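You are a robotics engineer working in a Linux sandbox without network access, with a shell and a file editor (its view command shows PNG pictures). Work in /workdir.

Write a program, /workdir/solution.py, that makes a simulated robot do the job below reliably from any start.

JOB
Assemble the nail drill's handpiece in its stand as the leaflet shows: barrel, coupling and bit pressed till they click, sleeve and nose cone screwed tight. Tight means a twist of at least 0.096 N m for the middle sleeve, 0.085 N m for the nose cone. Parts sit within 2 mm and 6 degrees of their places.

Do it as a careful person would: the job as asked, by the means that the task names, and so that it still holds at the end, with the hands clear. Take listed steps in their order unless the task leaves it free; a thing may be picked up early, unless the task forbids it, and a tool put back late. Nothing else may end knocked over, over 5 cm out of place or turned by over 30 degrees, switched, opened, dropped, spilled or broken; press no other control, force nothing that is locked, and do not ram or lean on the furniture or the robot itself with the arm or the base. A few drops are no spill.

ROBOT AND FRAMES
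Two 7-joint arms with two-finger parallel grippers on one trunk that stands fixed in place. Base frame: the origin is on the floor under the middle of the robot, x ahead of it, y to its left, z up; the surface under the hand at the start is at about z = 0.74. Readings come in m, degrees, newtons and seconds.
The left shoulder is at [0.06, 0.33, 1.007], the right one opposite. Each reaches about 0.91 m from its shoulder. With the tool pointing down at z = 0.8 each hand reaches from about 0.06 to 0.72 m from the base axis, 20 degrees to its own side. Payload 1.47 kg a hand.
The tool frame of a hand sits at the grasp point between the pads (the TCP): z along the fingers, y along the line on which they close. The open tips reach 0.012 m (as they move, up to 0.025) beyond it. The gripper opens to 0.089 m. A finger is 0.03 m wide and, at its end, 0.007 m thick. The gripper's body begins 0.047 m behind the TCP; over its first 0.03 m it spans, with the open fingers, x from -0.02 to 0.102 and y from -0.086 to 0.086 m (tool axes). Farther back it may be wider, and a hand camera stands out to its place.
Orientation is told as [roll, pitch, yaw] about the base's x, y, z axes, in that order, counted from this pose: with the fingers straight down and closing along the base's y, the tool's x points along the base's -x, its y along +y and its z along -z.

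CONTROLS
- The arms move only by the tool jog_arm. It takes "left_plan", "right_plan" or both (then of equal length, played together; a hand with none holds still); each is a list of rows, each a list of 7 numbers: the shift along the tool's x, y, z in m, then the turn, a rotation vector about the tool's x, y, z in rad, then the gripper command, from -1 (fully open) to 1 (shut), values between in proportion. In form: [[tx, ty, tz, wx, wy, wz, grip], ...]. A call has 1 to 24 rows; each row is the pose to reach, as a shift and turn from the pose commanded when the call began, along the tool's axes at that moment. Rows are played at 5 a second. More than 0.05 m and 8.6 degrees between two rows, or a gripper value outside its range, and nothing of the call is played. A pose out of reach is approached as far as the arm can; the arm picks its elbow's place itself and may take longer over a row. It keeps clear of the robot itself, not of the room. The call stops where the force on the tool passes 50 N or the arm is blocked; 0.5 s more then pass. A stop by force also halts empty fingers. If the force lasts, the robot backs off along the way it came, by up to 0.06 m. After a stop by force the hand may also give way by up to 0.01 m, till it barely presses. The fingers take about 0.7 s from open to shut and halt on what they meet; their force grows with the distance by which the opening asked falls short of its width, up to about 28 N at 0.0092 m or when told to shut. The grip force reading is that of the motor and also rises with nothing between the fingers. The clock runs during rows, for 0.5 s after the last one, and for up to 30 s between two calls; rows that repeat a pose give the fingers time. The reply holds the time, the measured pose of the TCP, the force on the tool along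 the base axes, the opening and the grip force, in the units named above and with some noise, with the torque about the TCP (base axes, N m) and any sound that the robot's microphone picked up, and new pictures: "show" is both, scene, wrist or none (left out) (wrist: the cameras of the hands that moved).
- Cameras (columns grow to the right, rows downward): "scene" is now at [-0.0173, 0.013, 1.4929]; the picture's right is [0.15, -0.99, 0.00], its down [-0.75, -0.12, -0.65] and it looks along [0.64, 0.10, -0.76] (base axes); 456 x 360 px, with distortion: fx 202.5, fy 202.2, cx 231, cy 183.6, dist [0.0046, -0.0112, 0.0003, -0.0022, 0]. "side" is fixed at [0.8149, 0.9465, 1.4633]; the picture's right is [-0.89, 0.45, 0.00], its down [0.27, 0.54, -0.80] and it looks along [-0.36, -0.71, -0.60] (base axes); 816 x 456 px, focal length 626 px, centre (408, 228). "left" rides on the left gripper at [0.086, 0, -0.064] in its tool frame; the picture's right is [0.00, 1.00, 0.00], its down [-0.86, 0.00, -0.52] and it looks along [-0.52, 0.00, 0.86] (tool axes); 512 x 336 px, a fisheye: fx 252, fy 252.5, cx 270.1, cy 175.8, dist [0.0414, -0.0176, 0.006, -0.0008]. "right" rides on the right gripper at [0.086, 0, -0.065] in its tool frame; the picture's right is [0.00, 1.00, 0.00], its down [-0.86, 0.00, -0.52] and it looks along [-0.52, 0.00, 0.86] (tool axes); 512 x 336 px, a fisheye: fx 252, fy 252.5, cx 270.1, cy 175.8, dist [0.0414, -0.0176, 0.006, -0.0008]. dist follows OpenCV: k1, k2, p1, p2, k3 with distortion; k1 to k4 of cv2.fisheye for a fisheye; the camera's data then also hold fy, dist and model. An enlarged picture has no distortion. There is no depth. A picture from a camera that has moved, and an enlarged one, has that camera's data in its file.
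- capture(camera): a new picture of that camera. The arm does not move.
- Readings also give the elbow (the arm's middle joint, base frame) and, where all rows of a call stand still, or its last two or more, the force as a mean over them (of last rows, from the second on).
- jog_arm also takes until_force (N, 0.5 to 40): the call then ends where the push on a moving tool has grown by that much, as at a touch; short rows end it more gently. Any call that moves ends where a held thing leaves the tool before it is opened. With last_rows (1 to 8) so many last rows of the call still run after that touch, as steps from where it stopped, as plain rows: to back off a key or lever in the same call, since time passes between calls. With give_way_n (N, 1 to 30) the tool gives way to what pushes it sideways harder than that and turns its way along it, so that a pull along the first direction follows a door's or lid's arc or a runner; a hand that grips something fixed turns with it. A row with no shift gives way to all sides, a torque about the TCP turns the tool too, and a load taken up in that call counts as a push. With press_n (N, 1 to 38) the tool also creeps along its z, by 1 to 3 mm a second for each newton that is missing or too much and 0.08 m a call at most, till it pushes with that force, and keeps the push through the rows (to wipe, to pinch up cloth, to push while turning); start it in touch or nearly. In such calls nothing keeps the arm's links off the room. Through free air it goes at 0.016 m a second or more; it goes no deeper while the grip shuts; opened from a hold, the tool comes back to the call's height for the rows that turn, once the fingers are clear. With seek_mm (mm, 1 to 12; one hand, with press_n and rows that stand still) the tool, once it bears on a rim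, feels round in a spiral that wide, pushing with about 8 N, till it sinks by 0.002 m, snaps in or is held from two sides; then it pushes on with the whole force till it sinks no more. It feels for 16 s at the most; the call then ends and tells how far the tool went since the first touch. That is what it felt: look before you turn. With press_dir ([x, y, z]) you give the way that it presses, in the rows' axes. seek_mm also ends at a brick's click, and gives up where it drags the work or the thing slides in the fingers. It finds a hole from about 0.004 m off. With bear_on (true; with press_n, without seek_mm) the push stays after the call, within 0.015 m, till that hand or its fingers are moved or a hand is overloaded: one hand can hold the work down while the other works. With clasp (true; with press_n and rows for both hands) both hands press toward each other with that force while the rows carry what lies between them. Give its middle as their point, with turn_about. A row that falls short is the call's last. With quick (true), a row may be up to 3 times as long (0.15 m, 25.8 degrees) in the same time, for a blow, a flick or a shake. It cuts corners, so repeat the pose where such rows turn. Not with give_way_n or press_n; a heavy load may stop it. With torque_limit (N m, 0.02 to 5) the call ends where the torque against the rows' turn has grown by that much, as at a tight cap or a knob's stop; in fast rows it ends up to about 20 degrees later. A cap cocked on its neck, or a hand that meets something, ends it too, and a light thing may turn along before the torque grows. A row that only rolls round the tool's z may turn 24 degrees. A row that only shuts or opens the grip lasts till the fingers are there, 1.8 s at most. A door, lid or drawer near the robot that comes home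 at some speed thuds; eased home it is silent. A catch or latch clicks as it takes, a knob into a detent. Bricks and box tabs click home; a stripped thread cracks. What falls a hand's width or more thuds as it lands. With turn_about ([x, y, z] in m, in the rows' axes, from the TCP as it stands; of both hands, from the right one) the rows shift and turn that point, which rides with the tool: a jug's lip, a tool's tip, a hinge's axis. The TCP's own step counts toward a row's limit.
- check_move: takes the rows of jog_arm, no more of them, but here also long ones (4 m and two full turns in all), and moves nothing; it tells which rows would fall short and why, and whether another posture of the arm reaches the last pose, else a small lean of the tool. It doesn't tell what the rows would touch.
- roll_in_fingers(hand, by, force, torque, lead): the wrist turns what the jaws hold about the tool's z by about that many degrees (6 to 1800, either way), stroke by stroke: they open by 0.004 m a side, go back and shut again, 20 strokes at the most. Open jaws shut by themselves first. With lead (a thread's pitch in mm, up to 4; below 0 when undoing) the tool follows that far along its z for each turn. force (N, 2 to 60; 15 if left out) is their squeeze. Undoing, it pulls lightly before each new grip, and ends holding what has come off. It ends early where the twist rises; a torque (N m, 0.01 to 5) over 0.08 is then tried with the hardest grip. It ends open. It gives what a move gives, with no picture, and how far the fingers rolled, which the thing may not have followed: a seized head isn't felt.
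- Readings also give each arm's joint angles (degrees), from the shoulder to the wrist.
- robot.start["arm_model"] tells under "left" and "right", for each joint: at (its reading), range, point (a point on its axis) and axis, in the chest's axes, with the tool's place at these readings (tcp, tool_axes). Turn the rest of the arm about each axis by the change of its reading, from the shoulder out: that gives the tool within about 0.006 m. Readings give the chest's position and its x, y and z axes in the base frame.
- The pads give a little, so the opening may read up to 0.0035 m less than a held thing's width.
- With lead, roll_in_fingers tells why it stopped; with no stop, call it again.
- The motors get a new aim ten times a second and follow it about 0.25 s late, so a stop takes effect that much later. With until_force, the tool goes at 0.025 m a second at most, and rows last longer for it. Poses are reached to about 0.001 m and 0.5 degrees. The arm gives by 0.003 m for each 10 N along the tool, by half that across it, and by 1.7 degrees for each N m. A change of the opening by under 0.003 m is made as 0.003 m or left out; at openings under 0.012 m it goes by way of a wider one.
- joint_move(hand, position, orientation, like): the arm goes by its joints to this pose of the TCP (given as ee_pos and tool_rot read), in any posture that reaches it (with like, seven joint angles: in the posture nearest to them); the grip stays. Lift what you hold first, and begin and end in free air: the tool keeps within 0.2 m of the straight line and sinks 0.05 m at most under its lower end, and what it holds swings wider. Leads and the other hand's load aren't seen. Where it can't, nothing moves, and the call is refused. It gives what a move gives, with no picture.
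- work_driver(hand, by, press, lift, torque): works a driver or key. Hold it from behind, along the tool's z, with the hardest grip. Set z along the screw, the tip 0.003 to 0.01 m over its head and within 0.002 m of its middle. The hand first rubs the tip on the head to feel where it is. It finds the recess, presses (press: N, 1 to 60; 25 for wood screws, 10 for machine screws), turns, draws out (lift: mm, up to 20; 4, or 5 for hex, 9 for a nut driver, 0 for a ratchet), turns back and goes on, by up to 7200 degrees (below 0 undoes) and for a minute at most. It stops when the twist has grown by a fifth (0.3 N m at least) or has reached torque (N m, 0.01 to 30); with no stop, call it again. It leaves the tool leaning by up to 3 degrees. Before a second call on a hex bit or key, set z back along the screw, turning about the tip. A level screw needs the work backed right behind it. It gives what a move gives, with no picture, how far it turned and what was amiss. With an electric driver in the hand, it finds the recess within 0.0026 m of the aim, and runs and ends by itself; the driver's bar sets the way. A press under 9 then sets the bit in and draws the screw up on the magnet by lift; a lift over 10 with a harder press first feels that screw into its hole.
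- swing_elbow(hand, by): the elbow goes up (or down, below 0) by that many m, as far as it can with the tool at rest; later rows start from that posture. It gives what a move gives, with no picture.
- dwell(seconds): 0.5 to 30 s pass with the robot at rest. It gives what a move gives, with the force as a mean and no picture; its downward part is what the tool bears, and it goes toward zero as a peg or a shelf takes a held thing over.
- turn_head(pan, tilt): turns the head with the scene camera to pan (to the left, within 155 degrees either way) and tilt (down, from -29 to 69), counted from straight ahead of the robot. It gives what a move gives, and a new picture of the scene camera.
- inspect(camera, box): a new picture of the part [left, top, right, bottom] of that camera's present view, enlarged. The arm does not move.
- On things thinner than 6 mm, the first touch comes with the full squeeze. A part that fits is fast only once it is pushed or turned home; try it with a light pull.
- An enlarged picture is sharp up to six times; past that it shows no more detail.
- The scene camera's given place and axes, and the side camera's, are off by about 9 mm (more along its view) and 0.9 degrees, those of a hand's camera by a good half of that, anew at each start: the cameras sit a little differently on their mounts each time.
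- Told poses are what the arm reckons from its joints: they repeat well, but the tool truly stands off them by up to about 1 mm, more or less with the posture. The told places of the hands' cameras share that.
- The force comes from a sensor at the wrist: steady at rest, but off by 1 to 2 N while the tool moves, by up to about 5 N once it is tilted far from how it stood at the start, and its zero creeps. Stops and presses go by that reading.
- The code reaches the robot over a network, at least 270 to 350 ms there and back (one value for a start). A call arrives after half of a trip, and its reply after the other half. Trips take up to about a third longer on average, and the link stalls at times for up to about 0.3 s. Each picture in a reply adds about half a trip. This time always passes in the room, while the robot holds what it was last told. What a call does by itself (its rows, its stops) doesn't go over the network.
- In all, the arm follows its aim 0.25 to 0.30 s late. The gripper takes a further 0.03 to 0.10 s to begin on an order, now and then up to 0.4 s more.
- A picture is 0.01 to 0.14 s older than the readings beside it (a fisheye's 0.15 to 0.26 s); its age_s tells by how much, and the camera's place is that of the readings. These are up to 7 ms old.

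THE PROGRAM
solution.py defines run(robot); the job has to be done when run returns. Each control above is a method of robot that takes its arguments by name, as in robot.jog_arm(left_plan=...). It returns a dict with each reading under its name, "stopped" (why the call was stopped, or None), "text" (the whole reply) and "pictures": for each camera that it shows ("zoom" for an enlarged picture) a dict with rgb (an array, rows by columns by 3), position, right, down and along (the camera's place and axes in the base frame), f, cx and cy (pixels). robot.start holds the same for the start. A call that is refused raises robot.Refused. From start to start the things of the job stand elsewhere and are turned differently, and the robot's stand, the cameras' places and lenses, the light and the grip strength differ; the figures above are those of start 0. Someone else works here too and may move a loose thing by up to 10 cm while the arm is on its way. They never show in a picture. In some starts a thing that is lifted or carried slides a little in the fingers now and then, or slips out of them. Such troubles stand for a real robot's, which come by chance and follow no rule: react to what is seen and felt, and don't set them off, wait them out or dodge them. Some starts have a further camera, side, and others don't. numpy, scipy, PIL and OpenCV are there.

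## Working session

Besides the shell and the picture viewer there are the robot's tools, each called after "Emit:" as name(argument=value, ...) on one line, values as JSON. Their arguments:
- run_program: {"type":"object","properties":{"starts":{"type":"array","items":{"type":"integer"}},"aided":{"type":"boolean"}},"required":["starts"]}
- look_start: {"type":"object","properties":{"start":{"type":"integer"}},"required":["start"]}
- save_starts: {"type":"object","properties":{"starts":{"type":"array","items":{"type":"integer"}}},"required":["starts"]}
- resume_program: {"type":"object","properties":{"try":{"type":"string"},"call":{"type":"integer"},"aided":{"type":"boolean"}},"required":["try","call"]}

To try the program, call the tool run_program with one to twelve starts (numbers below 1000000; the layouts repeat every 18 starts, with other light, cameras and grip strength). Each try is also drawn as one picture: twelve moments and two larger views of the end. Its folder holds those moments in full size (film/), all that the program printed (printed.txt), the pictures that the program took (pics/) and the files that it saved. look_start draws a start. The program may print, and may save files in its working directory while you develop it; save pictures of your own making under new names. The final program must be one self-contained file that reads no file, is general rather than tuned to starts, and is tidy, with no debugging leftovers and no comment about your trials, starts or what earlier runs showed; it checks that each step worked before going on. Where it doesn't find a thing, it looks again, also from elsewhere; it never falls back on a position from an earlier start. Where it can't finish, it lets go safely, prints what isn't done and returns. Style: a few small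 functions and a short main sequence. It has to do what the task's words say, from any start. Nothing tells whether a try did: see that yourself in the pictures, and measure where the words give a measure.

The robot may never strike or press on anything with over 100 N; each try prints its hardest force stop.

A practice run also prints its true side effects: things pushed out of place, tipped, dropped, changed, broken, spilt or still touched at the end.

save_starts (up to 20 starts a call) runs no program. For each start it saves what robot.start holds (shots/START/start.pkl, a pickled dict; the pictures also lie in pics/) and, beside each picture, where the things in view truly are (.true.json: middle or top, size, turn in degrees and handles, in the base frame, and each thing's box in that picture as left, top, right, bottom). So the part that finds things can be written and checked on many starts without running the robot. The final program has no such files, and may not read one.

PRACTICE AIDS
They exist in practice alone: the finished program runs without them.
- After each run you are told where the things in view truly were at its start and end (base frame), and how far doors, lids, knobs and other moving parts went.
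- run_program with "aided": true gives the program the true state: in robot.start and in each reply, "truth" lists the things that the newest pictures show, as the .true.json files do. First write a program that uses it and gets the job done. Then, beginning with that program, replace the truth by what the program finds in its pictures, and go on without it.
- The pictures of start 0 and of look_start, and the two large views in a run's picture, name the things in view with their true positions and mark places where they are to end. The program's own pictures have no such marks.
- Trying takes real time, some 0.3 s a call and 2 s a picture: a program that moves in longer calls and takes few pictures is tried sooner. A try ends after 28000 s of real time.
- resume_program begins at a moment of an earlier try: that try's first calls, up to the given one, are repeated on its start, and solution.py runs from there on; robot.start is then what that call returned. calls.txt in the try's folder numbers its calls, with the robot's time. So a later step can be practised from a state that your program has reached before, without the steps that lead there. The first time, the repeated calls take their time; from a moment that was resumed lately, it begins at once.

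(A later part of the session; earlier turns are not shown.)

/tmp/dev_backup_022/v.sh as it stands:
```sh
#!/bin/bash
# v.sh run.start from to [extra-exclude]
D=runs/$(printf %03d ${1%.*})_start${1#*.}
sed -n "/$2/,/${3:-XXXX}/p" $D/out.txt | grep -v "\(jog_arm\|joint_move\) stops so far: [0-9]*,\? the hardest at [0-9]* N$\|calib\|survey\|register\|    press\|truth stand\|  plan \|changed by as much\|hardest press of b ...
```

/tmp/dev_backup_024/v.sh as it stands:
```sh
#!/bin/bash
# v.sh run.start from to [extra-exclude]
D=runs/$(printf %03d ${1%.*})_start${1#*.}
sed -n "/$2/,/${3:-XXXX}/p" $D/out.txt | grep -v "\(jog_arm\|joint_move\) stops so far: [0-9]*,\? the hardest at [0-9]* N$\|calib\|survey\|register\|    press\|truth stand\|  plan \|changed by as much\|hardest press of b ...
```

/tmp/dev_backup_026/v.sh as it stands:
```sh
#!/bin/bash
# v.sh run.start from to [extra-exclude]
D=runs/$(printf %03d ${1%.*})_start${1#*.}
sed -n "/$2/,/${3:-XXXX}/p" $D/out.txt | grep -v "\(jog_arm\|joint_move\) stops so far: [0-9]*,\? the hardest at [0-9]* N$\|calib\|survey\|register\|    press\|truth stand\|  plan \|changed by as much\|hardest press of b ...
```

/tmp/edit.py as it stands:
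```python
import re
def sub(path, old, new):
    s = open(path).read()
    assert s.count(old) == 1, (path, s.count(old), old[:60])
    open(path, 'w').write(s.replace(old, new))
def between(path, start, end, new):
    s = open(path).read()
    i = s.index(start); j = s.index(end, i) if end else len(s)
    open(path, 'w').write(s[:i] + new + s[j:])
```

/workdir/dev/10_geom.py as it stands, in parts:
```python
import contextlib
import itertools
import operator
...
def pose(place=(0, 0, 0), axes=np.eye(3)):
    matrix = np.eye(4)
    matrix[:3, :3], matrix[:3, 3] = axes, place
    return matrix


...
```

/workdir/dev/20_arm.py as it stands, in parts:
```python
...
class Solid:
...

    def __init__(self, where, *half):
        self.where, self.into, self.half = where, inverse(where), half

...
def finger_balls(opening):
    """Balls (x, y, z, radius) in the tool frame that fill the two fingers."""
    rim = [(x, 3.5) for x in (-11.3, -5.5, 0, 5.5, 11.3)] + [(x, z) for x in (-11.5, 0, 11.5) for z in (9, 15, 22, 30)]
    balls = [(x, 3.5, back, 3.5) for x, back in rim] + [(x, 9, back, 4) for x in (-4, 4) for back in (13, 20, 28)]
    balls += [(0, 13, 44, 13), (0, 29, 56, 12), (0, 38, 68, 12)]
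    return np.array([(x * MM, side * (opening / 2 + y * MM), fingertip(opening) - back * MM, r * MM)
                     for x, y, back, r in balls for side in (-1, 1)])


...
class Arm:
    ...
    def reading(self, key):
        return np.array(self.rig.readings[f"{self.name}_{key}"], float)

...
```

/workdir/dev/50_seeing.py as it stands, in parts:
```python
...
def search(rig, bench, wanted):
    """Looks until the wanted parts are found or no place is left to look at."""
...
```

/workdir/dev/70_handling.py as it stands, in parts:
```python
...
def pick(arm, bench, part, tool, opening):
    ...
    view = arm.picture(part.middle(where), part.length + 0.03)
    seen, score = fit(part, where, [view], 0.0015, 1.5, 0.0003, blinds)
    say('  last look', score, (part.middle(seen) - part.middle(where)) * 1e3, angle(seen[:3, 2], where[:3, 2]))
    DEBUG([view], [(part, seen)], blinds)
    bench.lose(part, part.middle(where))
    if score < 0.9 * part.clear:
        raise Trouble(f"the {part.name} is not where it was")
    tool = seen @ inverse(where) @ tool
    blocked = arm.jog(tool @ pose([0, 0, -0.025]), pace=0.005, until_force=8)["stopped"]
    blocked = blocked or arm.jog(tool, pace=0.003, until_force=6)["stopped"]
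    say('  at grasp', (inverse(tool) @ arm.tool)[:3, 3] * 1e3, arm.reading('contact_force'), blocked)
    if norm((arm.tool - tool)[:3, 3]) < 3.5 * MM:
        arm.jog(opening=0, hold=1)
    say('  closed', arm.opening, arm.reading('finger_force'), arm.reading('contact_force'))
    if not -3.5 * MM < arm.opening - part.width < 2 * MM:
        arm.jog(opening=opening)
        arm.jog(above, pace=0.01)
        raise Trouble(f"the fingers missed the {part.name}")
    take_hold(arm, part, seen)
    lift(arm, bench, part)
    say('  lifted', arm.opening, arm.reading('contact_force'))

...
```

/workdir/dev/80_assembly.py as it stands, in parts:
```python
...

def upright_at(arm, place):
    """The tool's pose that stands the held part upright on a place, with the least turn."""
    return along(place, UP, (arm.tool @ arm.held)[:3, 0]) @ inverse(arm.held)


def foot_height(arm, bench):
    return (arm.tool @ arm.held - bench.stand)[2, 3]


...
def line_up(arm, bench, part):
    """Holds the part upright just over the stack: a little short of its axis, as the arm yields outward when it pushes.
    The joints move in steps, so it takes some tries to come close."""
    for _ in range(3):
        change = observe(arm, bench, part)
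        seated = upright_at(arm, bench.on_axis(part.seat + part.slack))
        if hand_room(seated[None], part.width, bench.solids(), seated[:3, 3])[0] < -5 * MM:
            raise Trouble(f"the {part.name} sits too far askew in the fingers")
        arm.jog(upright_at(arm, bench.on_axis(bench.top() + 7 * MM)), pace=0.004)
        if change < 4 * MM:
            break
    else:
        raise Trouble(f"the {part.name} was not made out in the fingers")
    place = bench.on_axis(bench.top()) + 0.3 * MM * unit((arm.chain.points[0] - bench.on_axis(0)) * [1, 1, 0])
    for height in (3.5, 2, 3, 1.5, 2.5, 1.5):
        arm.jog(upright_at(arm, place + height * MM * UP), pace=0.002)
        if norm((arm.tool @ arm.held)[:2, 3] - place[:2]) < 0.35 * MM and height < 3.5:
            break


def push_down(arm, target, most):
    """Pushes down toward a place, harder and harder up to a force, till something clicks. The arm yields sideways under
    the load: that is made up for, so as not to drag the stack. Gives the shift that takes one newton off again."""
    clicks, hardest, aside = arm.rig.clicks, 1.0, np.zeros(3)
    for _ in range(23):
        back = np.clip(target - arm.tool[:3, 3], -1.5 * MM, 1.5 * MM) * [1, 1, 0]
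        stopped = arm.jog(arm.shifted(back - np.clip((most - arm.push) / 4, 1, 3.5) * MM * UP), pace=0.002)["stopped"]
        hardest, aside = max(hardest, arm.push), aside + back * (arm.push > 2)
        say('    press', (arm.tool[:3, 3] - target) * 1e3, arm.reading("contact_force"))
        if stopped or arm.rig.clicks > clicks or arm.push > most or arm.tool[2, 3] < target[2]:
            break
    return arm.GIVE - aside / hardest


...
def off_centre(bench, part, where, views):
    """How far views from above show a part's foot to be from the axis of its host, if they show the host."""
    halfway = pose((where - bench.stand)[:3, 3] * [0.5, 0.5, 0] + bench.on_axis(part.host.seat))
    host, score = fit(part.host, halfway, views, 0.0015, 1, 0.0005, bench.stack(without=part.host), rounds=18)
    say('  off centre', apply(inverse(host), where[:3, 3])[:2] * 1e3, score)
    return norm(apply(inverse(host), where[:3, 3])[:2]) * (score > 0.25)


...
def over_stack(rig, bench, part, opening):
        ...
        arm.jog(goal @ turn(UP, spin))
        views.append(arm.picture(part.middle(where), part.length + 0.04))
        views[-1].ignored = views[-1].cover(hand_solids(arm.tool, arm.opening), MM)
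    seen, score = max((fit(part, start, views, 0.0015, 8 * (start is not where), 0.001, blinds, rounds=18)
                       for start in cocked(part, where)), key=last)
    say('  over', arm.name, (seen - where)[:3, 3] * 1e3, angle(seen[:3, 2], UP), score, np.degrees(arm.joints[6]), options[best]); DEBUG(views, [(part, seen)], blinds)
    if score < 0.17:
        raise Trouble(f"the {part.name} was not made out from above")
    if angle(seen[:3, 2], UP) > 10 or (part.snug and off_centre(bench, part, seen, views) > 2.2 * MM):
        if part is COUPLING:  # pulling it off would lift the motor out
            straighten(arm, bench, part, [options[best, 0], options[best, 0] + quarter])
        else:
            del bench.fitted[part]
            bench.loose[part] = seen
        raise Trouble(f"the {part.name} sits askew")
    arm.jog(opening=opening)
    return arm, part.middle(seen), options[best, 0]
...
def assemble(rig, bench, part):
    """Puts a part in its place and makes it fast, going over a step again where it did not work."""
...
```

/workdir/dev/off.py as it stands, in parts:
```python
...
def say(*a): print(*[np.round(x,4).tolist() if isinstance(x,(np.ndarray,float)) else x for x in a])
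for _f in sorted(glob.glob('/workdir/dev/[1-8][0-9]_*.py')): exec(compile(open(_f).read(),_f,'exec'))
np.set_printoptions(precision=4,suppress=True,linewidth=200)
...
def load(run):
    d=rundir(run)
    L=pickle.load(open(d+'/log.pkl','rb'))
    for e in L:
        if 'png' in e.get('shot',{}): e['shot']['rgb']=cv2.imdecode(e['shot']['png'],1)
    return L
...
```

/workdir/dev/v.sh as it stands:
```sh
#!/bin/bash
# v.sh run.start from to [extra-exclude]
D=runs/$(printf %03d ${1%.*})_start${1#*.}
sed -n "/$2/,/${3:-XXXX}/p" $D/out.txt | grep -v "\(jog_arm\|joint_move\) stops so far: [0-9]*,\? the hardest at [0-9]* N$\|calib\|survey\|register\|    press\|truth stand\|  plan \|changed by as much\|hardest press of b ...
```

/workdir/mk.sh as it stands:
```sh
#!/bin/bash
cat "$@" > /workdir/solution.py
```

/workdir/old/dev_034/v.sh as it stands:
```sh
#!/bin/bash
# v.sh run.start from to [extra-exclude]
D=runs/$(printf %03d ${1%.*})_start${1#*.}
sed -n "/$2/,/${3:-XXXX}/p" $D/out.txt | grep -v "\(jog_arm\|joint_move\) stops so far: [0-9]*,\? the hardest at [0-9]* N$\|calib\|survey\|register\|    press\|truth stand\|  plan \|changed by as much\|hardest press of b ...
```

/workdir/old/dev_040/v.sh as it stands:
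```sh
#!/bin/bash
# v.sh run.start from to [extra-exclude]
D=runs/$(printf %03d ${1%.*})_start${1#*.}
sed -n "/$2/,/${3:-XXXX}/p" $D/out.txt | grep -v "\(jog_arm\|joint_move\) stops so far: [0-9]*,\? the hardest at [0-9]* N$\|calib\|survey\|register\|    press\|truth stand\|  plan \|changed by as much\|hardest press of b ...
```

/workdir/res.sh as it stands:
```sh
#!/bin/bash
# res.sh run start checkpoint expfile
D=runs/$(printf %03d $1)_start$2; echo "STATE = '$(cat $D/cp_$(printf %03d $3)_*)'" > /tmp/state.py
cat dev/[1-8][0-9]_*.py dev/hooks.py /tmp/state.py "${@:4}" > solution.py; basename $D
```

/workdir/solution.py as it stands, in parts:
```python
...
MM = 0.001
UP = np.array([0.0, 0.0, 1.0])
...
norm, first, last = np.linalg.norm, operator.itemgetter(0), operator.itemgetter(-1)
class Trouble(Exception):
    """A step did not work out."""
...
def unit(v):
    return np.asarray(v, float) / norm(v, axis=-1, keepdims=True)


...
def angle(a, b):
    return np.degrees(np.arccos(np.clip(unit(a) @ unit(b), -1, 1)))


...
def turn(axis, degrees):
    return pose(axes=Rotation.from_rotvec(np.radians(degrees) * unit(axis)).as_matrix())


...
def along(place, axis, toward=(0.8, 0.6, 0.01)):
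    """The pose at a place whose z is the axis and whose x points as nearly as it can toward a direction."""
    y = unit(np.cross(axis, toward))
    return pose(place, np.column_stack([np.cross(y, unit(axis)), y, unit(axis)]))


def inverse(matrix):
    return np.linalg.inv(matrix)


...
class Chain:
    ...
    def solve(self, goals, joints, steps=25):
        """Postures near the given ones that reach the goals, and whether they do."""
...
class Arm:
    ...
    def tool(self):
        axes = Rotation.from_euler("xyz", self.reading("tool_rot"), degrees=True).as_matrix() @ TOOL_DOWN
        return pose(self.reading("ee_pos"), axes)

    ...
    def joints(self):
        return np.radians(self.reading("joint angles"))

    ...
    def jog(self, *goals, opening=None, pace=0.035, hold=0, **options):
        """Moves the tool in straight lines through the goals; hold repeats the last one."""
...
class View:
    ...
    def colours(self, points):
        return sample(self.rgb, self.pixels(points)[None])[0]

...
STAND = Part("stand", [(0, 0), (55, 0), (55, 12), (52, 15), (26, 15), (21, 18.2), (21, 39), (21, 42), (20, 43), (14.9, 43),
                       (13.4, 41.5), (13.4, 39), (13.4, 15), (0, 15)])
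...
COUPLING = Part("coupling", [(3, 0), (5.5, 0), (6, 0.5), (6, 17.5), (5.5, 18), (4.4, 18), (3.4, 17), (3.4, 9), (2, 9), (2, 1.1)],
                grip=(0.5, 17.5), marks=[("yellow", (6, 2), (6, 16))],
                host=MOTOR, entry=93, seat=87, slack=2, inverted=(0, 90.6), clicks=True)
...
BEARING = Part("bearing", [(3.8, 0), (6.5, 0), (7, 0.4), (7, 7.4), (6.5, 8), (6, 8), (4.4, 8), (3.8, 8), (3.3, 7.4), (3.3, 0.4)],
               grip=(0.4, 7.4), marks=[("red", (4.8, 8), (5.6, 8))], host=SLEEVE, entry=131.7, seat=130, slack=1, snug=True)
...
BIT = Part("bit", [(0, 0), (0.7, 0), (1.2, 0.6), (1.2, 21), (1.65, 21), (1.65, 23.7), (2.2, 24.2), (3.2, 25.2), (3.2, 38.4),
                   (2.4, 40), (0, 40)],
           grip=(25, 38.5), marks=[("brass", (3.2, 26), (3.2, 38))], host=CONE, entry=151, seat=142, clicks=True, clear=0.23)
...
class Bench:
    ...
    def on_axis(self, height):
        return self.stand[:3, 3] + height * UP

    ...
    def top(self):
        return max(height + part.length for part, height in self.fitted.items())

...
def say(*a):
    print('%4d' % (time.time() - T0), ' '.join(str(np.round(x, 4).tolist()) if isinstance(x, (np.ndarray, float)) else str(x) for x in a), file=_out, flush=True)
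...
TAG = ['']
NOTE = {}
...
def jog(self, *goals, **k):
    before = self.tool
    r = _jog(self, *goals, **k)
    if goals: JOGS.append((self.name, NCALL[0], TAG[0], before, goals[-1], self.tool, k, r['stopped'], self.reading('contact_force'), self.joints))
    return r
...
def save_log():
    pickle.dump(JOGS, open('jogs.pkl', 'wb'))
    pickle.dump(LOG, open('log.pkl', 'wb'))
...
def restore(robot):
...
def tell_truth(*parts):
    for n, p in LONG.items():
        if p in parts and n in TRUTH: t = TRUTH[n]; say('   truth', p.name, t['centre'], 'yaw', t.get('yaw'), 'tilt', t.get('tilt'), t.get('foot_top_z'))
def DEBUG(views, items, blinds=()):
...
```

```bash
cd /workdir && cat > /tmp/p4.py <<'EOF'
exec(open('/tmp/edit.py').read())
f='/workdir/dev/80_assembly.py'
sub(f,'''def upright_at(arm, place):
    """The tool's pose that stands the held part upright on a place, with the least turn."""
    return along(place, UP, (''','''def upright_at(arm, place, axis=UP):
    """The tool's pose that stands the held part on a place, with the least turn."""
    return along(place, axis, (''')
between(f,'''    place = bench.on_axis(bench.top()) + 0.3 * MM * unit(''','def push_down(','''    inward, axis = unit((arm.chain.points[0] - bench.on_axis(0)) * [1, 1, 0]), UP
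    place = bench.on_axis(bench.top()) + 0.3 * MM * inward
    for height in (3.5, 2, 3, 1.5, 2.5, 1.5):
        arm.jog(upright_at(arm, place + height * MM * UP, axis), pace=0.002)
        miss = norm((arm.tool @ arm.held)[:2, 3] - place[:2])
        say('    miss', miss * 1e3, angle(axis, UP), np.degrees(arm.joints[3]))
        if miss < 0.35 * MM and height < 3.5:
            break
        if miss > 2 * MM:  # a stretched arm reaches farther with the part leaning toward it
            axis = axis + 0.025 * inward
    if miss > 2 * MM:
        raise Trouble(f"the {part.name} was not brought over the stack")


''')
sub(f,'''(part.snug and off_centre(''','''(part in (COUPLING, BEARING, BIT) and off_centre(''')
EOF
python3 /tmp/p4.py; cat > /tmp/eb.py <<'EOF'
_observe = observe
def observe(arm, bench, part):
    change = _observe(arm, bench, part)
    where = arm.tool @ arm.held
    inward = unit((arm.chain.points[0] - bench.on_axis(0)) * [1, 1, 0])
    arm.held = inverse(arm.tool) @ along(where[:3, 3], -arm.tool[:3, 2] + 0.07 * inward, where[:3, 0])
    return change
def run(robot):
    rig, bench, _ = restore(robot)
    try:
        say('RESULT', assemble(rig, bench, BEARING)); tell_truth(BEARING, STAND)
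    except Exception:
        say(traceback.format_exc())
    save_log()
EOF
./res.sh 40 125 453 /tmp/eb.py; python3 -m py_compile solution.py
```

```text
040_start125
```

Emit:
resume_program(try="040_start125", call=453, aided=true)

```text
start 125: the program ran to its end; ended at 1502 s after 210 calls; force stops 0; side effects: none; picture: runs/041_start125/film.png
truly, at the start (base frame, m): handpiece stand middle [0.671, -0.001, 0.772], turned -90.0 degrees; drill motor middle [0.752, 0.292, 0.774], turned 107.0 degrees; ball bearing middle [0.711, -0.101, 0.76], turned -90.0 degrees; chuck spindle middle [0.711, -0.166, 0.777], turned -90.0 degrees; lock ring middle [0.578, -0.028, 0.758], turned -1.0 degrees; handpiece barrel middle [0.63, 0.242, 0.762], turned -76.0 degrees; shaft coupling middle [0.661, 0.079, 0.755], turned -48.0 degrees; middle sleeve middle [0.674, 0.123, 0.763], turned -88.0 degrees; nose cone middle [0.582, -0.075, 0.763], turned 162.0 degrees; handpiece lesson board middle [0.661, -0.001, 0.755], turned -90.0 degrees
truly, at the end (base frame, m): handpiece stand middle [0.672, -0.001, 0.772], turned -90.0 degrees; drill motor middle [0.672, -0.001, 0.813], turned 64.0 degrees; ball bearing middle [0.671, -0.001, 0.886], turned -147.0 degrees; chuck spindle middle [0.711, -0.166, 0.777], turned -90.0 degrees; lock ring middle [0.578, -0.028, 0.758], turned -1.0 degrees; handpiece barrel middle [0.671, -0.001, 0.797], turned 110.0 degrees; shaft coupling middle [0.672, -0.001, 0.848], turned 89.0 degrees; middle sleeve middle [0.671, -0.001, 0.852], turned 152.0 degrees; nose cone middle [0.582, -0.075, 0.763], turned 162.0 degrees; handpiece lesson board middle [0.661, -0.001, 0.755], turned -90.0 degrees; pink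 t-shirt middle [0.749, -0.417, 0.784], its own corners (two of the hem, then the upper outer ends) [[0.655, -0.425, 0.743], [0.759, -0.399, 0.742], [0.668, -0.546, 0.752], [0.68, -0.358, 0.741]], the middle of its top edge [0.859, -0.449, 0.745], 12% lying open; leaflet middle [0.907, 0.106, 0.873], turned -96.0 degrees
Trouble: the bearing was not brought over the stack.
Trouble: the bearing was not brought over the stack.
```

```bash
cd /workdir; W=130 dev/v.sh 41.125 "grasp" "XXX" "eased\|examine\|at grasp\|closed\|lifted" | head -40
```

```text
grasp right 0.023 [[0.0 -0.0 -1.0] [0.0 -0.0 0.028]] direct
last look 0.587 [-0.181 -0.522 0.182] 0.567
held [-0.648 0.094 -0.387] tilt 0.114 score [0.23 0.23 0.21 0.21] off [-0.277 -0.529]
#472 jog_arm right hand out of reach approached as far as the arm can: row 2 (row 2: the arm is stretched; short by 0.004 m and 2.
#473 jog_arm right hand out of reach approached as far as the arm can: row 3 (row 3: the arm is stretched; short by 0.004 m and 1.
miss 2.988 0.0 19.0
miss 1.294 1.432 18.7
#475 jog_arm right hand out of reach approached as far as the arm can: row 1 (row 1: the arm is stretched; short by 0.003 m and 0.
miss 1.294 1.432 18.8
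miss 1.156 1.432 24.6
miss 1.119 1.432 24.7
miss 2.148 1.432 28.1
TROUBLE the bearing was not brought over the stack
truth bearing [0.67 -0.002 0.89] yaw -65.0 tilt 2 [0.886 0.894]
#479 jog_arm right hand out of reach approached as far as the arm can: row 1 (row 1: the arm is stretched; short by 0.01 m and 0.0
put down [-0.145 -0.053 -0.200] [-0.5 -1.2 1.8]
#502 found bearing 0.44 alt 0.05 flip 0.34 err 0.4 tilt 0/0 [0.441 -0.001 0.744] [0.01 0.0 1.0]
grasp right 0.023 [[-0.0 -0.0 -1.0] [0.0 0.0 0.028]] direct
last look 0.581 [0.459 -0.403 0.195] 0.152
held [-0.684 0.175 -0.553] tilt 1.727 score [0.22 0.22 0.23 0.22] off [-0.825 -0.072]
#525 jog_arm right hand out of reach approached as far as the arm can: row 2 (row 2: the arm is stretched; short by 0.004 m and 2.
#526 jog_arm right hand out of reach approached as far as the arm can: row 3 (row 3: the arm is stretched; short by 0.004 m and 1.
miss 3.188 0.0 20.0
miss 1.262 1.432 27.8
miss 1.558 1.432 23.1
miss 0.660 1.432 26.4
miss 2.237 1.432 30.7
miss 2.669 2.862 31.6
TROUBLE the bearing was not brought over the stack
truth bearing [0.673 0.001 0.891] yaw -106.0 tilt 2 [0.887 0.896]
#532 jog_arm right hand out of reach approached as far as the arm can: row 3 (row 3: the arm is stretched; short by 0.01 m and 0.0
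put down [0.423 0.060 -0.119] [-0.1 -1.1 0.1]
#589 found bearing 0.39 alt 0.06 flip 0.29 err 0.9 tilt 0/0 [0.441 -0.0 0.744] [0.0 -0.02 1.0]
grasp right 0.023 [[0.0 0.0 -1.0] [0.0 0.0 0.028]] direct
last look 0.588 [0.388 -0.417 0.283] 1.298
held [-0.298 -0.058 -0.725] tilt 0.820 score [0.24 0.24 0.23 0.23] off [-0.284 -0.381]
#609 jog_arm right hand out of reach approached as far as the arm can: row 2 (row 2: the arm is stretched; short by 0.003 m and 2.
#610 jog_arm right hand out of reach approached as far as the arm can: row 3 (row 3: the arm is stretched; short by 0.004 m and 1.
miss 2.874 0.0 21.5
miss 1.865 1.432 27.6
```

```bash
cd /workdir && cat > /tmp/q.py <<'EOF'
import pickle,glob,numpy as np
R=[];P={}
for d in sorted(glob.glob('runs/0[34][024]_start*')):
    for name,n,tag,b,g,a,k,st,f,j in pickle.load(open(d+'/jogs.pkl','rb')):
        if tag.startswith('insert') and k=={'pace':0.002} and abs(f[2])<2 and np.linalg.norm((g-b)[:3,3])<0.003:
            R.append((np.degrees(j[3]),np.linalg.norm((g-a)[:2,3])*1e3)); P[d[5:],tag[7:]]=(round(float(np.degrees(j[3]))),name,round(float(np.degrees(np.arccos(-a[2,2])))),a[:3,3].round(3).tolist())
R=np.array(R)
for lo,hi in ((0,25),(25,30),(30,35),(35,40),(40,50),(50,70),(70,180)):
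    m=R[(R[:,0]>=lo)&(R[:,0]<hi),1]
    if len(m): print(lo,hi,len(m),np.percentile(m,[50,90,100]).round(2))
for k,v in sorted(P.items(),key=lambda kv:kv[1][0])[:22]: print(k,v)
EOF
python3 /tmp/q.py
```

```text
40 50 17 [0.54 0.77 0.87]
50 70 84 [0.55 0.92 1.45]
70 180 1096 [0.64 1.02 1.65]
('032_start107', 'bearing') (43, 'right', 0, [0.672, -0.001, 0.918])
('032_start98', 'bearing') (43, 'right', 4, [0.653, 0.048, 0.916])
('032_start101', 'motor') (46, 'left', 1, [0.634, -0.057, 0.905])
('040_start125', 'bearing') (46, 'right', 1, [0.67, -0.001, 0.916])
('040_start120', 'bearing') (52, 'right', 1, [0.684, -0.056, 0.914])
('034_start116', 'bearing') (57, 'right', 5, [0.649, 0.048, 0.918])
('032_start95', 'bearing') (62, 'right', 1, [0.617, 0.032, 0.915])
('034_start113', 'bearing') (62, 'right', 2, [0.618, 0.034, 0.916])
('034_start115', 'bearing') (64, 'right', 1, [0.599, 0.051, 0.916])
('040_start121', 'bearing') (64, 'left', 1, [0.689, 0.126, 0.914])
('040_start125', 'motor') (64, 'left', 6, [0.67, -0.001, 0.905])
('040_start130', 'bearing') (64, 'left', 2, [0.63, -0.003, 0.914])
('032_start91', 'bearing') (65, 'right', 1, [0.662, -0.072, 0.916])
('032_start94', 'motor') (65, 'left', 1, [0.63, -0.006, 0.904])
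('040_start121', 'motor') (65, 'left', 1, [0.69, 0.126, 0.902])
('032_start107', 'motor') (66, 'left', 6, [0.669, 0.0, 0.905])
('032_start91', 'motor') (66, 'left', 14, [0.662, -0.07, 0.904])
('032_start94', 'bearing') (66, 'right', 3, [0.629, -0.006, 0.913])
('034_start112', 'motor') (66, 'left', 1, [0.63, -0.005, 0.903])
('034_start119', 'motor') (66, 'left', 7, [0.633, -0.056, 0.904])
('040_start121', 'lock ring') (66, 'right', 28, [0.687, 0.123, 0.94])
('040_start127', 'bearing') (66, 'right', 1, [0.663, -0.074, 0.915])
```

```bash
cd /workdir && cat > /tmp/p5.py <<'EOF'
exec(open('/tmp/edit.py').read())
f='/workdir/dev/80_assembly.py'
between(f,'def upright_at(','def foot_height(','''def inward(arm, place):
    """The level direction from a place toward an arm's shoulder."""
    return unit((arm.chain.points[0] - place) * [1, 1, 0])


def upright_at(arm, place):
    """The tool's pose that stands the held part on a place with the least turn: upright, or leaning inward a little
    where the arm would else be nearly stretched."""
    goals = np.array([along(place, UP + lean * inward(arm, place), (arm.tool @ arm.held)[:3, 0]) @ inverse(arm.held)
                      for lean in (0, 0.02, 0.04, 0.06, 0.08)])
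    bends = arm.chain.solve(goals, np.array([arm.joints] * len(goals)))[0][:, 3]
    return goals[np.minimum(bends, np.radians(38)).argmax()]


''')
between(f,'''    inward, axis = unit(''','def push_down(','''    place = bench.on_axis(bench.top()) + 0.3 * MM * inward(arm, bench.on_axis(0))
    for height in (3.5, 2, 3, 1.5, 2.5, 1.5):
        arm.jog(upright_at(arm, place + height * MM * UP), pace=0.002)
        miss = norm((arm.tool @ arm.held)[:2, 3] - place[:2])
        say('    miss', miss * 1e3, angle((arm.tool @ arm.held)[:3, 2], UP), np.degrees(arm.joints[3]))
        if miss < 0.35 * MM and height < 3.5:
            break
    if miss > 2.5 * MM:
        raise Trouble(f"the {part.name} was not brought over the stack")


''')
EOF
python3 /tmp/p5.py; ./res.sh 40 125 453 /tmp/eb.py; python3 -m py_compile solution.py
```

```text
040_start125
```

Emit:
resume_program(try="040_start125", call=453, aided=true)

```text
start 125: the program ran to its end; ended at 1222 s after 78 calls; force stops 0; side effects: none; picture: runs/042_start125/film.png
truly, at the start (base frame, m): handpiece stand middle [0.671, -0.001, 0.772], turned -90.0 degrees; drill motor middle [0.752, 0.292, 0.774], turned 107.0 degrees; ball bearing middle [0.711, -0.101, 0.76], turned -90.0 degrees; chuck spindle middle [0.711, -0.166, 0.777], turned -90.0 degrees; lock ring middle [0.578, -0.028, 0.758], turned -1.0 degrees; handpiece barrel middle [0.63, 0.242, 0.762], turned -76.0 degrees; shaft coupling middle [0.661, 0.079, 0.755], turned -48.0 degrees; middle sleeve middle [0.674, 0.123, 0.763], turned -88.0 degrees; nose cone middle [0.582, -0.075, 0.763], turned 162.0 degrees; handpiece lesson board middle [0.661, -0.001, 0.755], turned -90.0 degrees
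truly, at the end (base frame, m): handpiece stand middle [0.671, -0.001, 0.772], turned -90.0 degrees; ball bearing middle [0.671, -0.001, 0.886], turned -65.0 degrees; chuck spindle middle [0.711, -0.166, 0.777], turned -90.0 degrees; lock ring middle [0.578, -0.028, 0.758], turned -1.0 degrees; handpiece barrel middle [0.671, -0.001, 0.797], turned 110.0 degrees; middle sleeve middle [0.671, -0.001, 0.852], turned 152.0 degrees; nose cone middle [0.582, -0.075, 0.763], turned 162.0 degrees; carbide barrel bit middle [0.625, -0.201, 0.769], turned -90.0 degrees; handpiece lesson board middle [0.661, -0.001, 0.755], turned -90.0 degrees; leaflet middle [0.907, 0.106, 0.873], turned -96.0 degrees
```

```bash
cd /workdir; W=130 dev/v.sh 42.125 "grasp" "XXX" "eased\|examine\|at grasp\|closed\|lifted" | head -30; W=150 dev/v.sh 41.125 "#532" "#589" | head -30
```

```text
grasp right 0.023 [[0.0 -0.0 -1.0] [0.0 -0.0 0.028]] direct
last look 0.590 [0.126 -0.509 0.612] 0.659
held [-0.329 0.302 -0.979] tilt 3.088 score [0.2 0.21 0.19 0.19] off [0.505 0.063]
miss 0.136 3.284 41.5
miss 0.704 3.538 43.0
miss 1.124 3.538 44.3
miss 0.357 3.284 41.9
miss 0.726 3.538 42.7
miss 0.695 3.538 43.9
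poised [-0.287 -0.838 133.4] [0.0 -0.9 -0.6]
lowered to [0.213 -0.412 132.8] [-0.2 -0.9 0.2]
truth bearing [0.67 -0.001 0.889] yaw -65.0 tilt 1 [0.885 0.893]
wiggled to [-0.140 -0.712 131.7] [0.8 -0.8 3.3]
truth bearing [0.67 -0.001 0.888] yaw -65.0 tilt 1 [0.884 0.892]
lowered to [-0.094 -0.438 130.6] [0.1 -1.7 12.8]
truth bearing [0.67 -0.001 0.887] yaw -65.0 tilt 1 [0.883 0.891]
#494 jog_arm right hand out of reach approached as far as the arm can: row 5 (row 5: the arm is stretched; short by 0.011 m and 0.
measured [0.834 -0.246 131.3] tilt 1.715 0.448
truth bearing [0.67 -0.001 0.887] yaw -65.0 tilt 1 [0.883 0.891]
over left [0.080 -0.317 0.887] 1.650 0.378 -1.2 [210.0 0.0]
off centre [-0.140 0.254] 0.475
measured [-0.375 -0.920 129.9] tilt 0.333 0.407
truth bearing [0.671 -0.001 0.886] yaw -65.0 tilt 0 [0.882 0.89]
RESULT True
truth bearing [0.671 -0.001 0.886] yaw -65.0 tilt 0 [0.882 0.89]
#532 jog_arm right hand out of reach approached as far as the arm can: row 3 (row 3: the arm is stretched; short by 0.01 m and 0.0 degrees)
put down [0.423 0.060 -0.119] [-0.1 -1.1 0.1]
examine right [0.440 -0.000 0.755] bearing 0.377
#589 found bearing 0.39 alt 0.06 flip 0.29 err 0.9 tilt 0/0 [0.441 -0.0 0.744] [0.0 -0.02 1.0]
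```

```bash
cd /workdir && sed -n '/#532/,/#589/p' runs/041_start125/out.txt | grep -v "stops so far\|changed by" | cut -c1-140 | head -30; sed -n '80,137p' runs/041_start125/calls.txt | cut -c1-50 | awk '{printf "%s ", $0; if (NR%3==0) print ""}' | head -24; python3 - <<'EOF'
import re,glob,numpy as np
order=['barrel','motor','coupling','middle sleeve','bearing','spindle','lock ring','nose cone','bit']; R={}
for d in sorted(glob.glob('runs/0[34][024]_start*')):
    if d[5:8] in('030','042'): continue
    k=0
    for l in open(d+'/out.txt'):
        if 'checkpoint' in l and 'done' in l: k+=1
        m=re.search(r' held .* score \[(.*?)\]',l)
        if m: R.setdefault('held '+order[k],[]).append(max(map(float,m[1].split(','))))
        m=re.search(r'register (.*?) (\d\.\d+)',l)
        if m: R.setdefault('reg '+order[k],[]).append(float(m[2]))
        m=re.search(r'last look (\d\.\d+)',l)
        if m: R.setdefault('last '+order[k],[]).append(float(m[1]))
        m=re.search(r' over \w+ \[.*?\] \S+ (\S+)',l)
        if m: R.setdefault('over '+order[k],[]).append(float(m[1]))
for k in sorted(R): print('%-20s'%k,len(R[k]),np.sort(R[k])[:7].round(2),np.median(R[k]).round(2))
EOF
```

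```text
1682   #532 jog_arm right hand out of reach, approached as far as the arm can: row 3 (row 3: the arm is stretched; short by 0.01 m and 0.0 d
1706   put down [0.4231, 0.0607, -0.1195] [-0.1, -1.1, 0.1]
1719   calib left 0 70 [0.6696, -0.0008, 0.7528] 0.4531
1722   calib left 90 45 [0.6701, -0.004, 0.7493] 0.6467
1730   calib left 20 42 [0.6725, -0.0015, 0.7488] 0.6569
1738   calib left 60 28 [0.6713, -0.0017, 0.7502] 0.7053
1746   calib left 0 21 [0.6716, -0.0011, 0.7504] 0.6953
1758   calib right 0 70 [0.6709, -0.0009, 0.7528] 0.4492
1761   calib right 90 45 [0.6708, 0.0003, 0.7514] 0.6297
1768   calib right 20 42 [0.6708, -0.0005, 0.7517] 0.6516
1778   calib right 60 28 [0.6707, -0.0005, 0.7524] 0.6827
1785   calib right 0 21 [0.6712, -0.001, 0.7523] 0.7245
1785   calibrated [0.0009, 0.0003, -0.0037, -0.0045, 0.0083, 0.002, -0.011, 0.0044, 0.0121, 0.0058, -0.0124, -0.0049, 0.6707, -0.0009, 0.752
1793   examine right [0.4404, -0.0003, 0.7555] bearing 0.3775
1804     #589 found bearing 0.39 alt 0.06 flip 0.29 err 0.9 tilt 0/0 [0.441, -0.0, 0.744] [0.0, -0.02, 1.0]
80 223.2 s inspect 81 228.2 s joint_move 82 228.6 s inspect 
83 230.4 s joint_move 84 230.8 s inspect 85 241.2 s jog_arm 
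86 244.6 s joint_move 87 246.5 s jog_arm 88 246.9 s inspect 
89 252.3 s joint_move 90 252.7 s inspect 91 254.7 s joint_move 
92 255.2 s inspect 93 266.0 s jog_arm 94 270.9 s joint_move 
95 272.2 s jog_arm 96 272.6 s inspect 97 278.2 s joint_move 
98 278.6 s inspect 99 282.7 s joint_move 100 286.4 s joint_move 
101 289.2 s joint_move 102 291.6 s joint_move 103 292.0 s inspect 
104 303.1 s jog_arm 105 306.3 s joint_move 106 307.8 s jog_arm 
107 308.1 s inspect 108 312.9 s joint_move 109 313.3 s inspect 
110 324.2 s jog_arm 111 328.1 s joint_move 112 329.3 s jog_arm 
113 329.8 s inspect 114 334.9 s joint_move 115 335.3 s inspect 
116 347.2 s joint_move 117 347.7 s inspect 118 357.0 s joint_move 
119 360.1 s joint_move 120 361.6 s jog_arm 121 365.6 s joint_move 
122 369.6 s joint_move 123 370.0 s inspect 124 372.7 s jog_arm 
125 375.4 s jog_arm 126 377.1 s jog_arm 127 379.6 s jog_arm 
128 381.1 s jog_arm 129 382.5 s jog_arm 130 385.1 s joint_move 
131 387.7 s joint_move 132 388.9 s jog_arm 133 391.9 s joint_move 
134 394.4 s joint_move 135 394.8 s inspect 136 396.9 s jog_arm 
137 398.7 s joint_move held barrel          37 [0.34 0.36 0.36 0.38 0.38 0.39 0.4 ] 0.46
held bearing         39 [0.22 0.22 0.23 0.23 0.24 0.24 0.24] 0.28
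held bit             36 [0.28 0.33 0.33 0.34 0.36 0.37 0.37] 0.44
held coupling        97 [0.3  0.32 0.33 0.33 0.33 0.34 0.34] 0.42
held lock ring       39 [0.32 0.32 0.33 0.33 0.33 0.34 0.34] 0.38
held middle sleeve   80 [0.3  0.3  0.31 0.31 0.31 0.32 0.32] 0.38
held motor           37 [0.43 0.44 0.46 0.47 0.47 0.47 0.47] 0.51
held nose cone       91 [0.2  0.21 0.22 0.24 0.24 0.24 0.24] 0.3
held spindle         40 [0.35 0.35 0.36 0.37 0.37 0.38 0.38] 0.43
last barrel          43 [0.02 0.43 0.44 0.47 0.47 0.47 0.49] 0.54
last bearing         39 [0.47 0.48 0.48 0.49 0.49 0.49 0.5 ] 0.55
last bit             36 [0.3  0.33 0.38 0.38 0.4  0.4  0.41] 0.51
last coupling        56 [0.37 0.51 0.53 0.54 0.54 0.57 0.57] 0.64
last lock ring       37 [0.4  0.42 0.43 0.47 0.48 0.48 0.5 ] 0.55
last middle sleeve   42 [0.02 0.24 0.31 0.32 0.35 0.36 0.36] 0.48
last motor           39 [0.43 0.5  0.51 0.52 0.53 0.54 0.54] 0.58
last nose cone       45 [0.07 0.33 0.34 0.35 0.35 0.35 0.36] 0.45
last spindle         36 [0.32 0.39 0.39 0.4  0.41 0.41 0.41] 0.49
over barrel          37 [0.27 0.29 0.29 0.29 0.29 0.3  0.31] 0.35
over bearing         41 [0.2  0.32 0.32 0.32 0.33 0.33 0.33] 0.36
over bit             4 [0.35 0.38 0.4  0.47] 0.39
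over coupling        42 [0.03 0.04 0.07 0.07 0.08 0.1  0.32] 0.4
over middle sleeve   36 [0.3  0.32 0.34 0.34 0.34 0.35 0.35] 0.39
over motor           1 [0.27] 0.27
over nose cone       36 [0.26 0.28 0.3  0.32 0.32 0.33 0.33] 0.4
over spindle         1 [0.37] 0.37
reg barrel           147 [0.39 0.4  0.42 0.42 0.42 0.43 0.43] 0.51
reg bearing          157 [0.25 0.26 0.27 0.27 0.28 0.28 0.29] 0.41
reg bit              112 [0.18 0.2  0.2  0.21 0.21 0.22 0.23] 0.3
reg coupling         269 [0.23 0.24 0.25 0.25 0.25 0.26 0.27] 0.39
reg lock ring        114 [0.27 0.27 0.28 0.29 0.29 0.3  0.3 ] 0.38
reg middle sleeve    232 [0.22 0.23 0.24 0.25 0.25 0.25 0.26] 0.37
reg motor            111 [0.24 0.25 0.25 0.26 0.26 0.27 0.27] 0.36
reg nose cone        254 [0.23 0.23 0.23 0.24 0.24 0.25 0.25] 0.33
reg spindle          117 [0.24 0.24 0.27 0.28 0.28 0.29 0.3 ] 0.41
```

```bash
cd /workdir && cat > /tmp/p6.py <<'EOF'
exec(open('/tmp/edit.py').read())
sub('/workdir/dev/10_geom.py','import contextlib\n','''"""Assembles the nail drill's handpiece in its stand.

The head's camera reads the layout of the table, and the hands' cameras, calibrated on the stand, find each part by
its outline and colours. In the leaflet's order, one hand takes a part and holds it over the stack while the other
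hand's camera measures how it hangs. It is lowered by feel, pressed till it clicks or screwed tight where it needs
that, and its height is checked before the next part is fetched. The main sequence is run(), at the end of the file.
"""
import contextlib
''')
f='/workdir/dev/20_arm.py'
sub(f,'    rim = [(x, 3.5)','    pad = [(x, 3.5)')
sub(f,'for x, back in rim]','for x, back in pad]')
f='/workdir/dev/70_handling.py'
sub(f,'''    blocked = arm.jog(tool @ pose([0, 0, -0.025]), pace=0.005, until_force=8)["stopped"]
    blocked = blocked or arm.jog(tool, pace=0.003, until_force=6)["stopped"]
''','''    if not arm.jog(tool @ pose([0, 0, -0.025]), pace=0.005, until_force=8)["stopped"]:
        arm.jog(tool, pace=0.003, until_force=6)
''')
sub(f,"arm.reading('contact_force'), blocked)","arm.reading('contact_force'))")
EOF
python3 /tmp/p6.py; cat > final.py <<'EOF'
"""Builds solution.py from the dev modules without the logging."""
import ast, builtins, glob, re
text = "".join(open(f).read() for f in sorted(glob.glob('/workdir/dev/[1-8][0-9]_*.py')))
text = re.sub(r"(?m)^ *(say\(|DEBUG\(|TAG\[0\] =|NOTE\.update|tell_found\(|checkpoint\(|confirmed\.tried).*\n", "", text)
text = re.sub(r"\n+(# -{20})", r"\n\n\n\1", text)
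tree = ast.parse(text)
names = [n for n in ast.walk(tree) if isinstance(n, ast.Name)]
bound = {n.id for n in names if not isinstance(n.ctx, ast.Load)} | set(dir(builtins))
for n in ast.walk(tree):
    if isinstance(n, (ast.FunctionDef, ast.ClassDef, ast.ExceptHandler)): bound.add(n.name)
    if isinstance(n, ast.arg): bound.add(n.arg)
    if isinstance(n, ast.alias): bound.add(n.asname or n.name)
print('unbound', {n.id for n in names} - bound)
used = {n.id for n in names if isinstance(n.ctx, ast.Load)} | {n.attr for n in ast.walk(tree) if isinstance(n, ast.Attribute) and isinstance(n.ctx, ast.Load)}
print('never used', bound - used - set(dir(builtins)) - {None, '_', 'run', '__init__'})
print('attributes never read', {n.attr for n in ast.walk(tree) if isinstance(n, ast.Attribute)} - used)
for f in ast.walk(tree):
    if isinstance(f, ast.FunctionDef):
        inner = [n for n in ast.walk(f) if isinstance(n, ast.Name)]
        idle = ({n.id for n in inner if isinstance(n.ctx, ast.Store)} | {a.arg for a in f.args.args}) - {n.id for n in inner if isinstance(n.ctx, ast.Load)} - {'_', 'self'}
        if idle: print('unused in', f.name, idle)
open('/workdir/solution.py', 'w').write(text)
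print(len(text.splitlines()), 'lines; longest', sorted(map(len, text.splitlines()))[-5:])
EOF
python3 final.py; awk 'length>130 {print FNR": "length": "$0}' solution.py | cut -c1-175; grep -n -i "start\b\|trial\|truth\|open(\|debug" solution.py | cut -c1-140
```

```text
unbound set()
never used {'azimuth_of'}
attributes never read set()
unused in balls {'tool'}
1628 lines; longest [140, 140, 141, 142, 143]
341: 140:         for up, back in ((0, 0), (0.04, 0), (0.09, 0.02), (0.04, 0.05), (0.15, 0.06), (0.09, 0.1), (0.22, 0.1), (0.15, 0.17), (0.26, 0.25)):
617: 134:                          (13, 44), (13, 46), (13, 52), (11.6, 52), (11.6, 59), (11, 60), (10.4, 60), (9.8, 59.3), (9.8, 12), (0, 12)],
638: 142:             grip=(0.6, 14), marks=[("chrome", (12.2, 15), (8, 27.5))], host=SPINDLE, entry=131.2, seat=125, slack=4, tight=0.085, clear=0.205)
704: 139:         tops = [solid.where[2, 3] + solid.half[-1] for solid in self.surfaces() if solid.distance(np.r_[place[:2], solid.where[2, 3]]) < 0]
767: 137:     board = best_placement(view, blue - red, rim(BOARD, -0.014), rim(BOARD, 0.014), placements(xs, ys, bench.table + 2 * BOARD[2], yaws))
794: 131:     vectors = edge_vectors(np.where((view.rgb - rubbed).min(2, keepdims=True) > 0.5 * np.ptp(view.rgb - rubbed, axis=2)[..., None],
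887: 133:     beyond = max(judged(bench, part, where @ pose(share * part.length * UP), views, 0.0003, 0.5, 0.0005)[0] for share in (-0.8, 0.8))
944: 140:             view = look(arm, bench, STAND.middle(bench.stand), directions, distance, 0.16 if count else 0.32, [0, 0.5, 0.5, 2, 2, 2], STAND)
1013: 140:     views = [close_look(arm, bench, part.middle(where), [heading(180 - arm.side * (azimuth + off), elevation) for off in (0, -15, 15)], 0.1)
1015: 131:     score, _, seen = confirmed(bench, [judged(bench, part, start, views, 0.002, 8, 0.002) for start in cocked(part, where)], views)
1034: 135:     close = apply(bench.board, [(x * side, y, 0) for y, side in ((-0.33, 1), (-0.11, -1), (0.11, 1), (0.33, -1)) for x in (-0.1, 0.1)])
1085: 141:         for height, depth in grid(np.arange(part.grip[0] - 9 * MM, part.grip[1] + 11 * MM, step), [1.5, 2.5, 4, 6, 9, 13] if slant else [0]):
1131: 135:                 totals = np.where(rooms > 0.8 * MM, costs[usable] + 3 * MM / np.clip(rooms, 0.8 * MM, 4 * MM) + entries[:, 2:], np.inf)
1142: 134:         if hand_room(way, openings[best], solids, where[:3, 3]).min() > 0.5 * MM and arm.chain.postures(way[-1:], solids)[1] < np.inf:
1179: 136:     routes = [(0, None, (docks_at(bench.on_axis(part.seat)), bench.drop(part), part.slack, (0, 7, 15, 30, 45, 60, 70, 80, 90), sprawl))]
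1282: 138:             put_down(arm, bench, part, np.array([*standing_docks(bench, part), *lying_docks(bench, part, range(0, 360, 30)), arm.source]))
1339: 140:     points, lines = map(np.concatenate, zip(*(guide.outline(pose(bench.on_axis(bench.fitted[guide])), view.eye, blinds + bench.stack(guide))
1361: 131:         seen, score = max((align(foot, where, where[:3, 3], [view], spread, rounds=15, tries=200) for spread in spreads), key=last)
1378: 143:     results = [align(lambda at, eye: part.outline(at, eye, blinds), where, part.middle(where), views, spread, rounds=18) for spread in spreads]
1507: 136:         arm.jog(tips_at(bench.on_axis(bench.fitted[part] + 3 * MM), azimuth, 0, part.width), opening=opening, pace=0.005, until_force=6)
234:        self.robot, self.readings, self.clicks = robot, dict(robot.start), 0
257:        start = rig.readings
259:        self.chain = Chain(start["arm_model"][name], pose(start["chest position"], np.transpose(start["chest axes"])))
260:        self.lens = start["pictures"][name]
879:        tried += [judged(bench, part, pose(depth * sight) @ start, views, 0.004, 8, 0.002)
880:                  for start in (where, flipped(part, where, part.length / 2)) for depth in (-0.008, 0, 0.008)]
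882:    fine = [judged(bench, part, start, views, 0.0007, 2, 0.0005)
883:            for start in [where, where] + [flipped(part, where, pivot) for pivot in (None, 0, part.length / 2, part.length)]]
1015:    score, _, seen = confirmed(bench, [judged(bench, part, start, views, 0.002, 8, 0.002) for start in cocked(part, where)], views)
1527:    seen, score = max((fit(part, start, views, 0.0015, 8 * (start is not where), 0.001, blinds, rounds=18)
1528:                       for start in cocked(part, where)), key=last)
```

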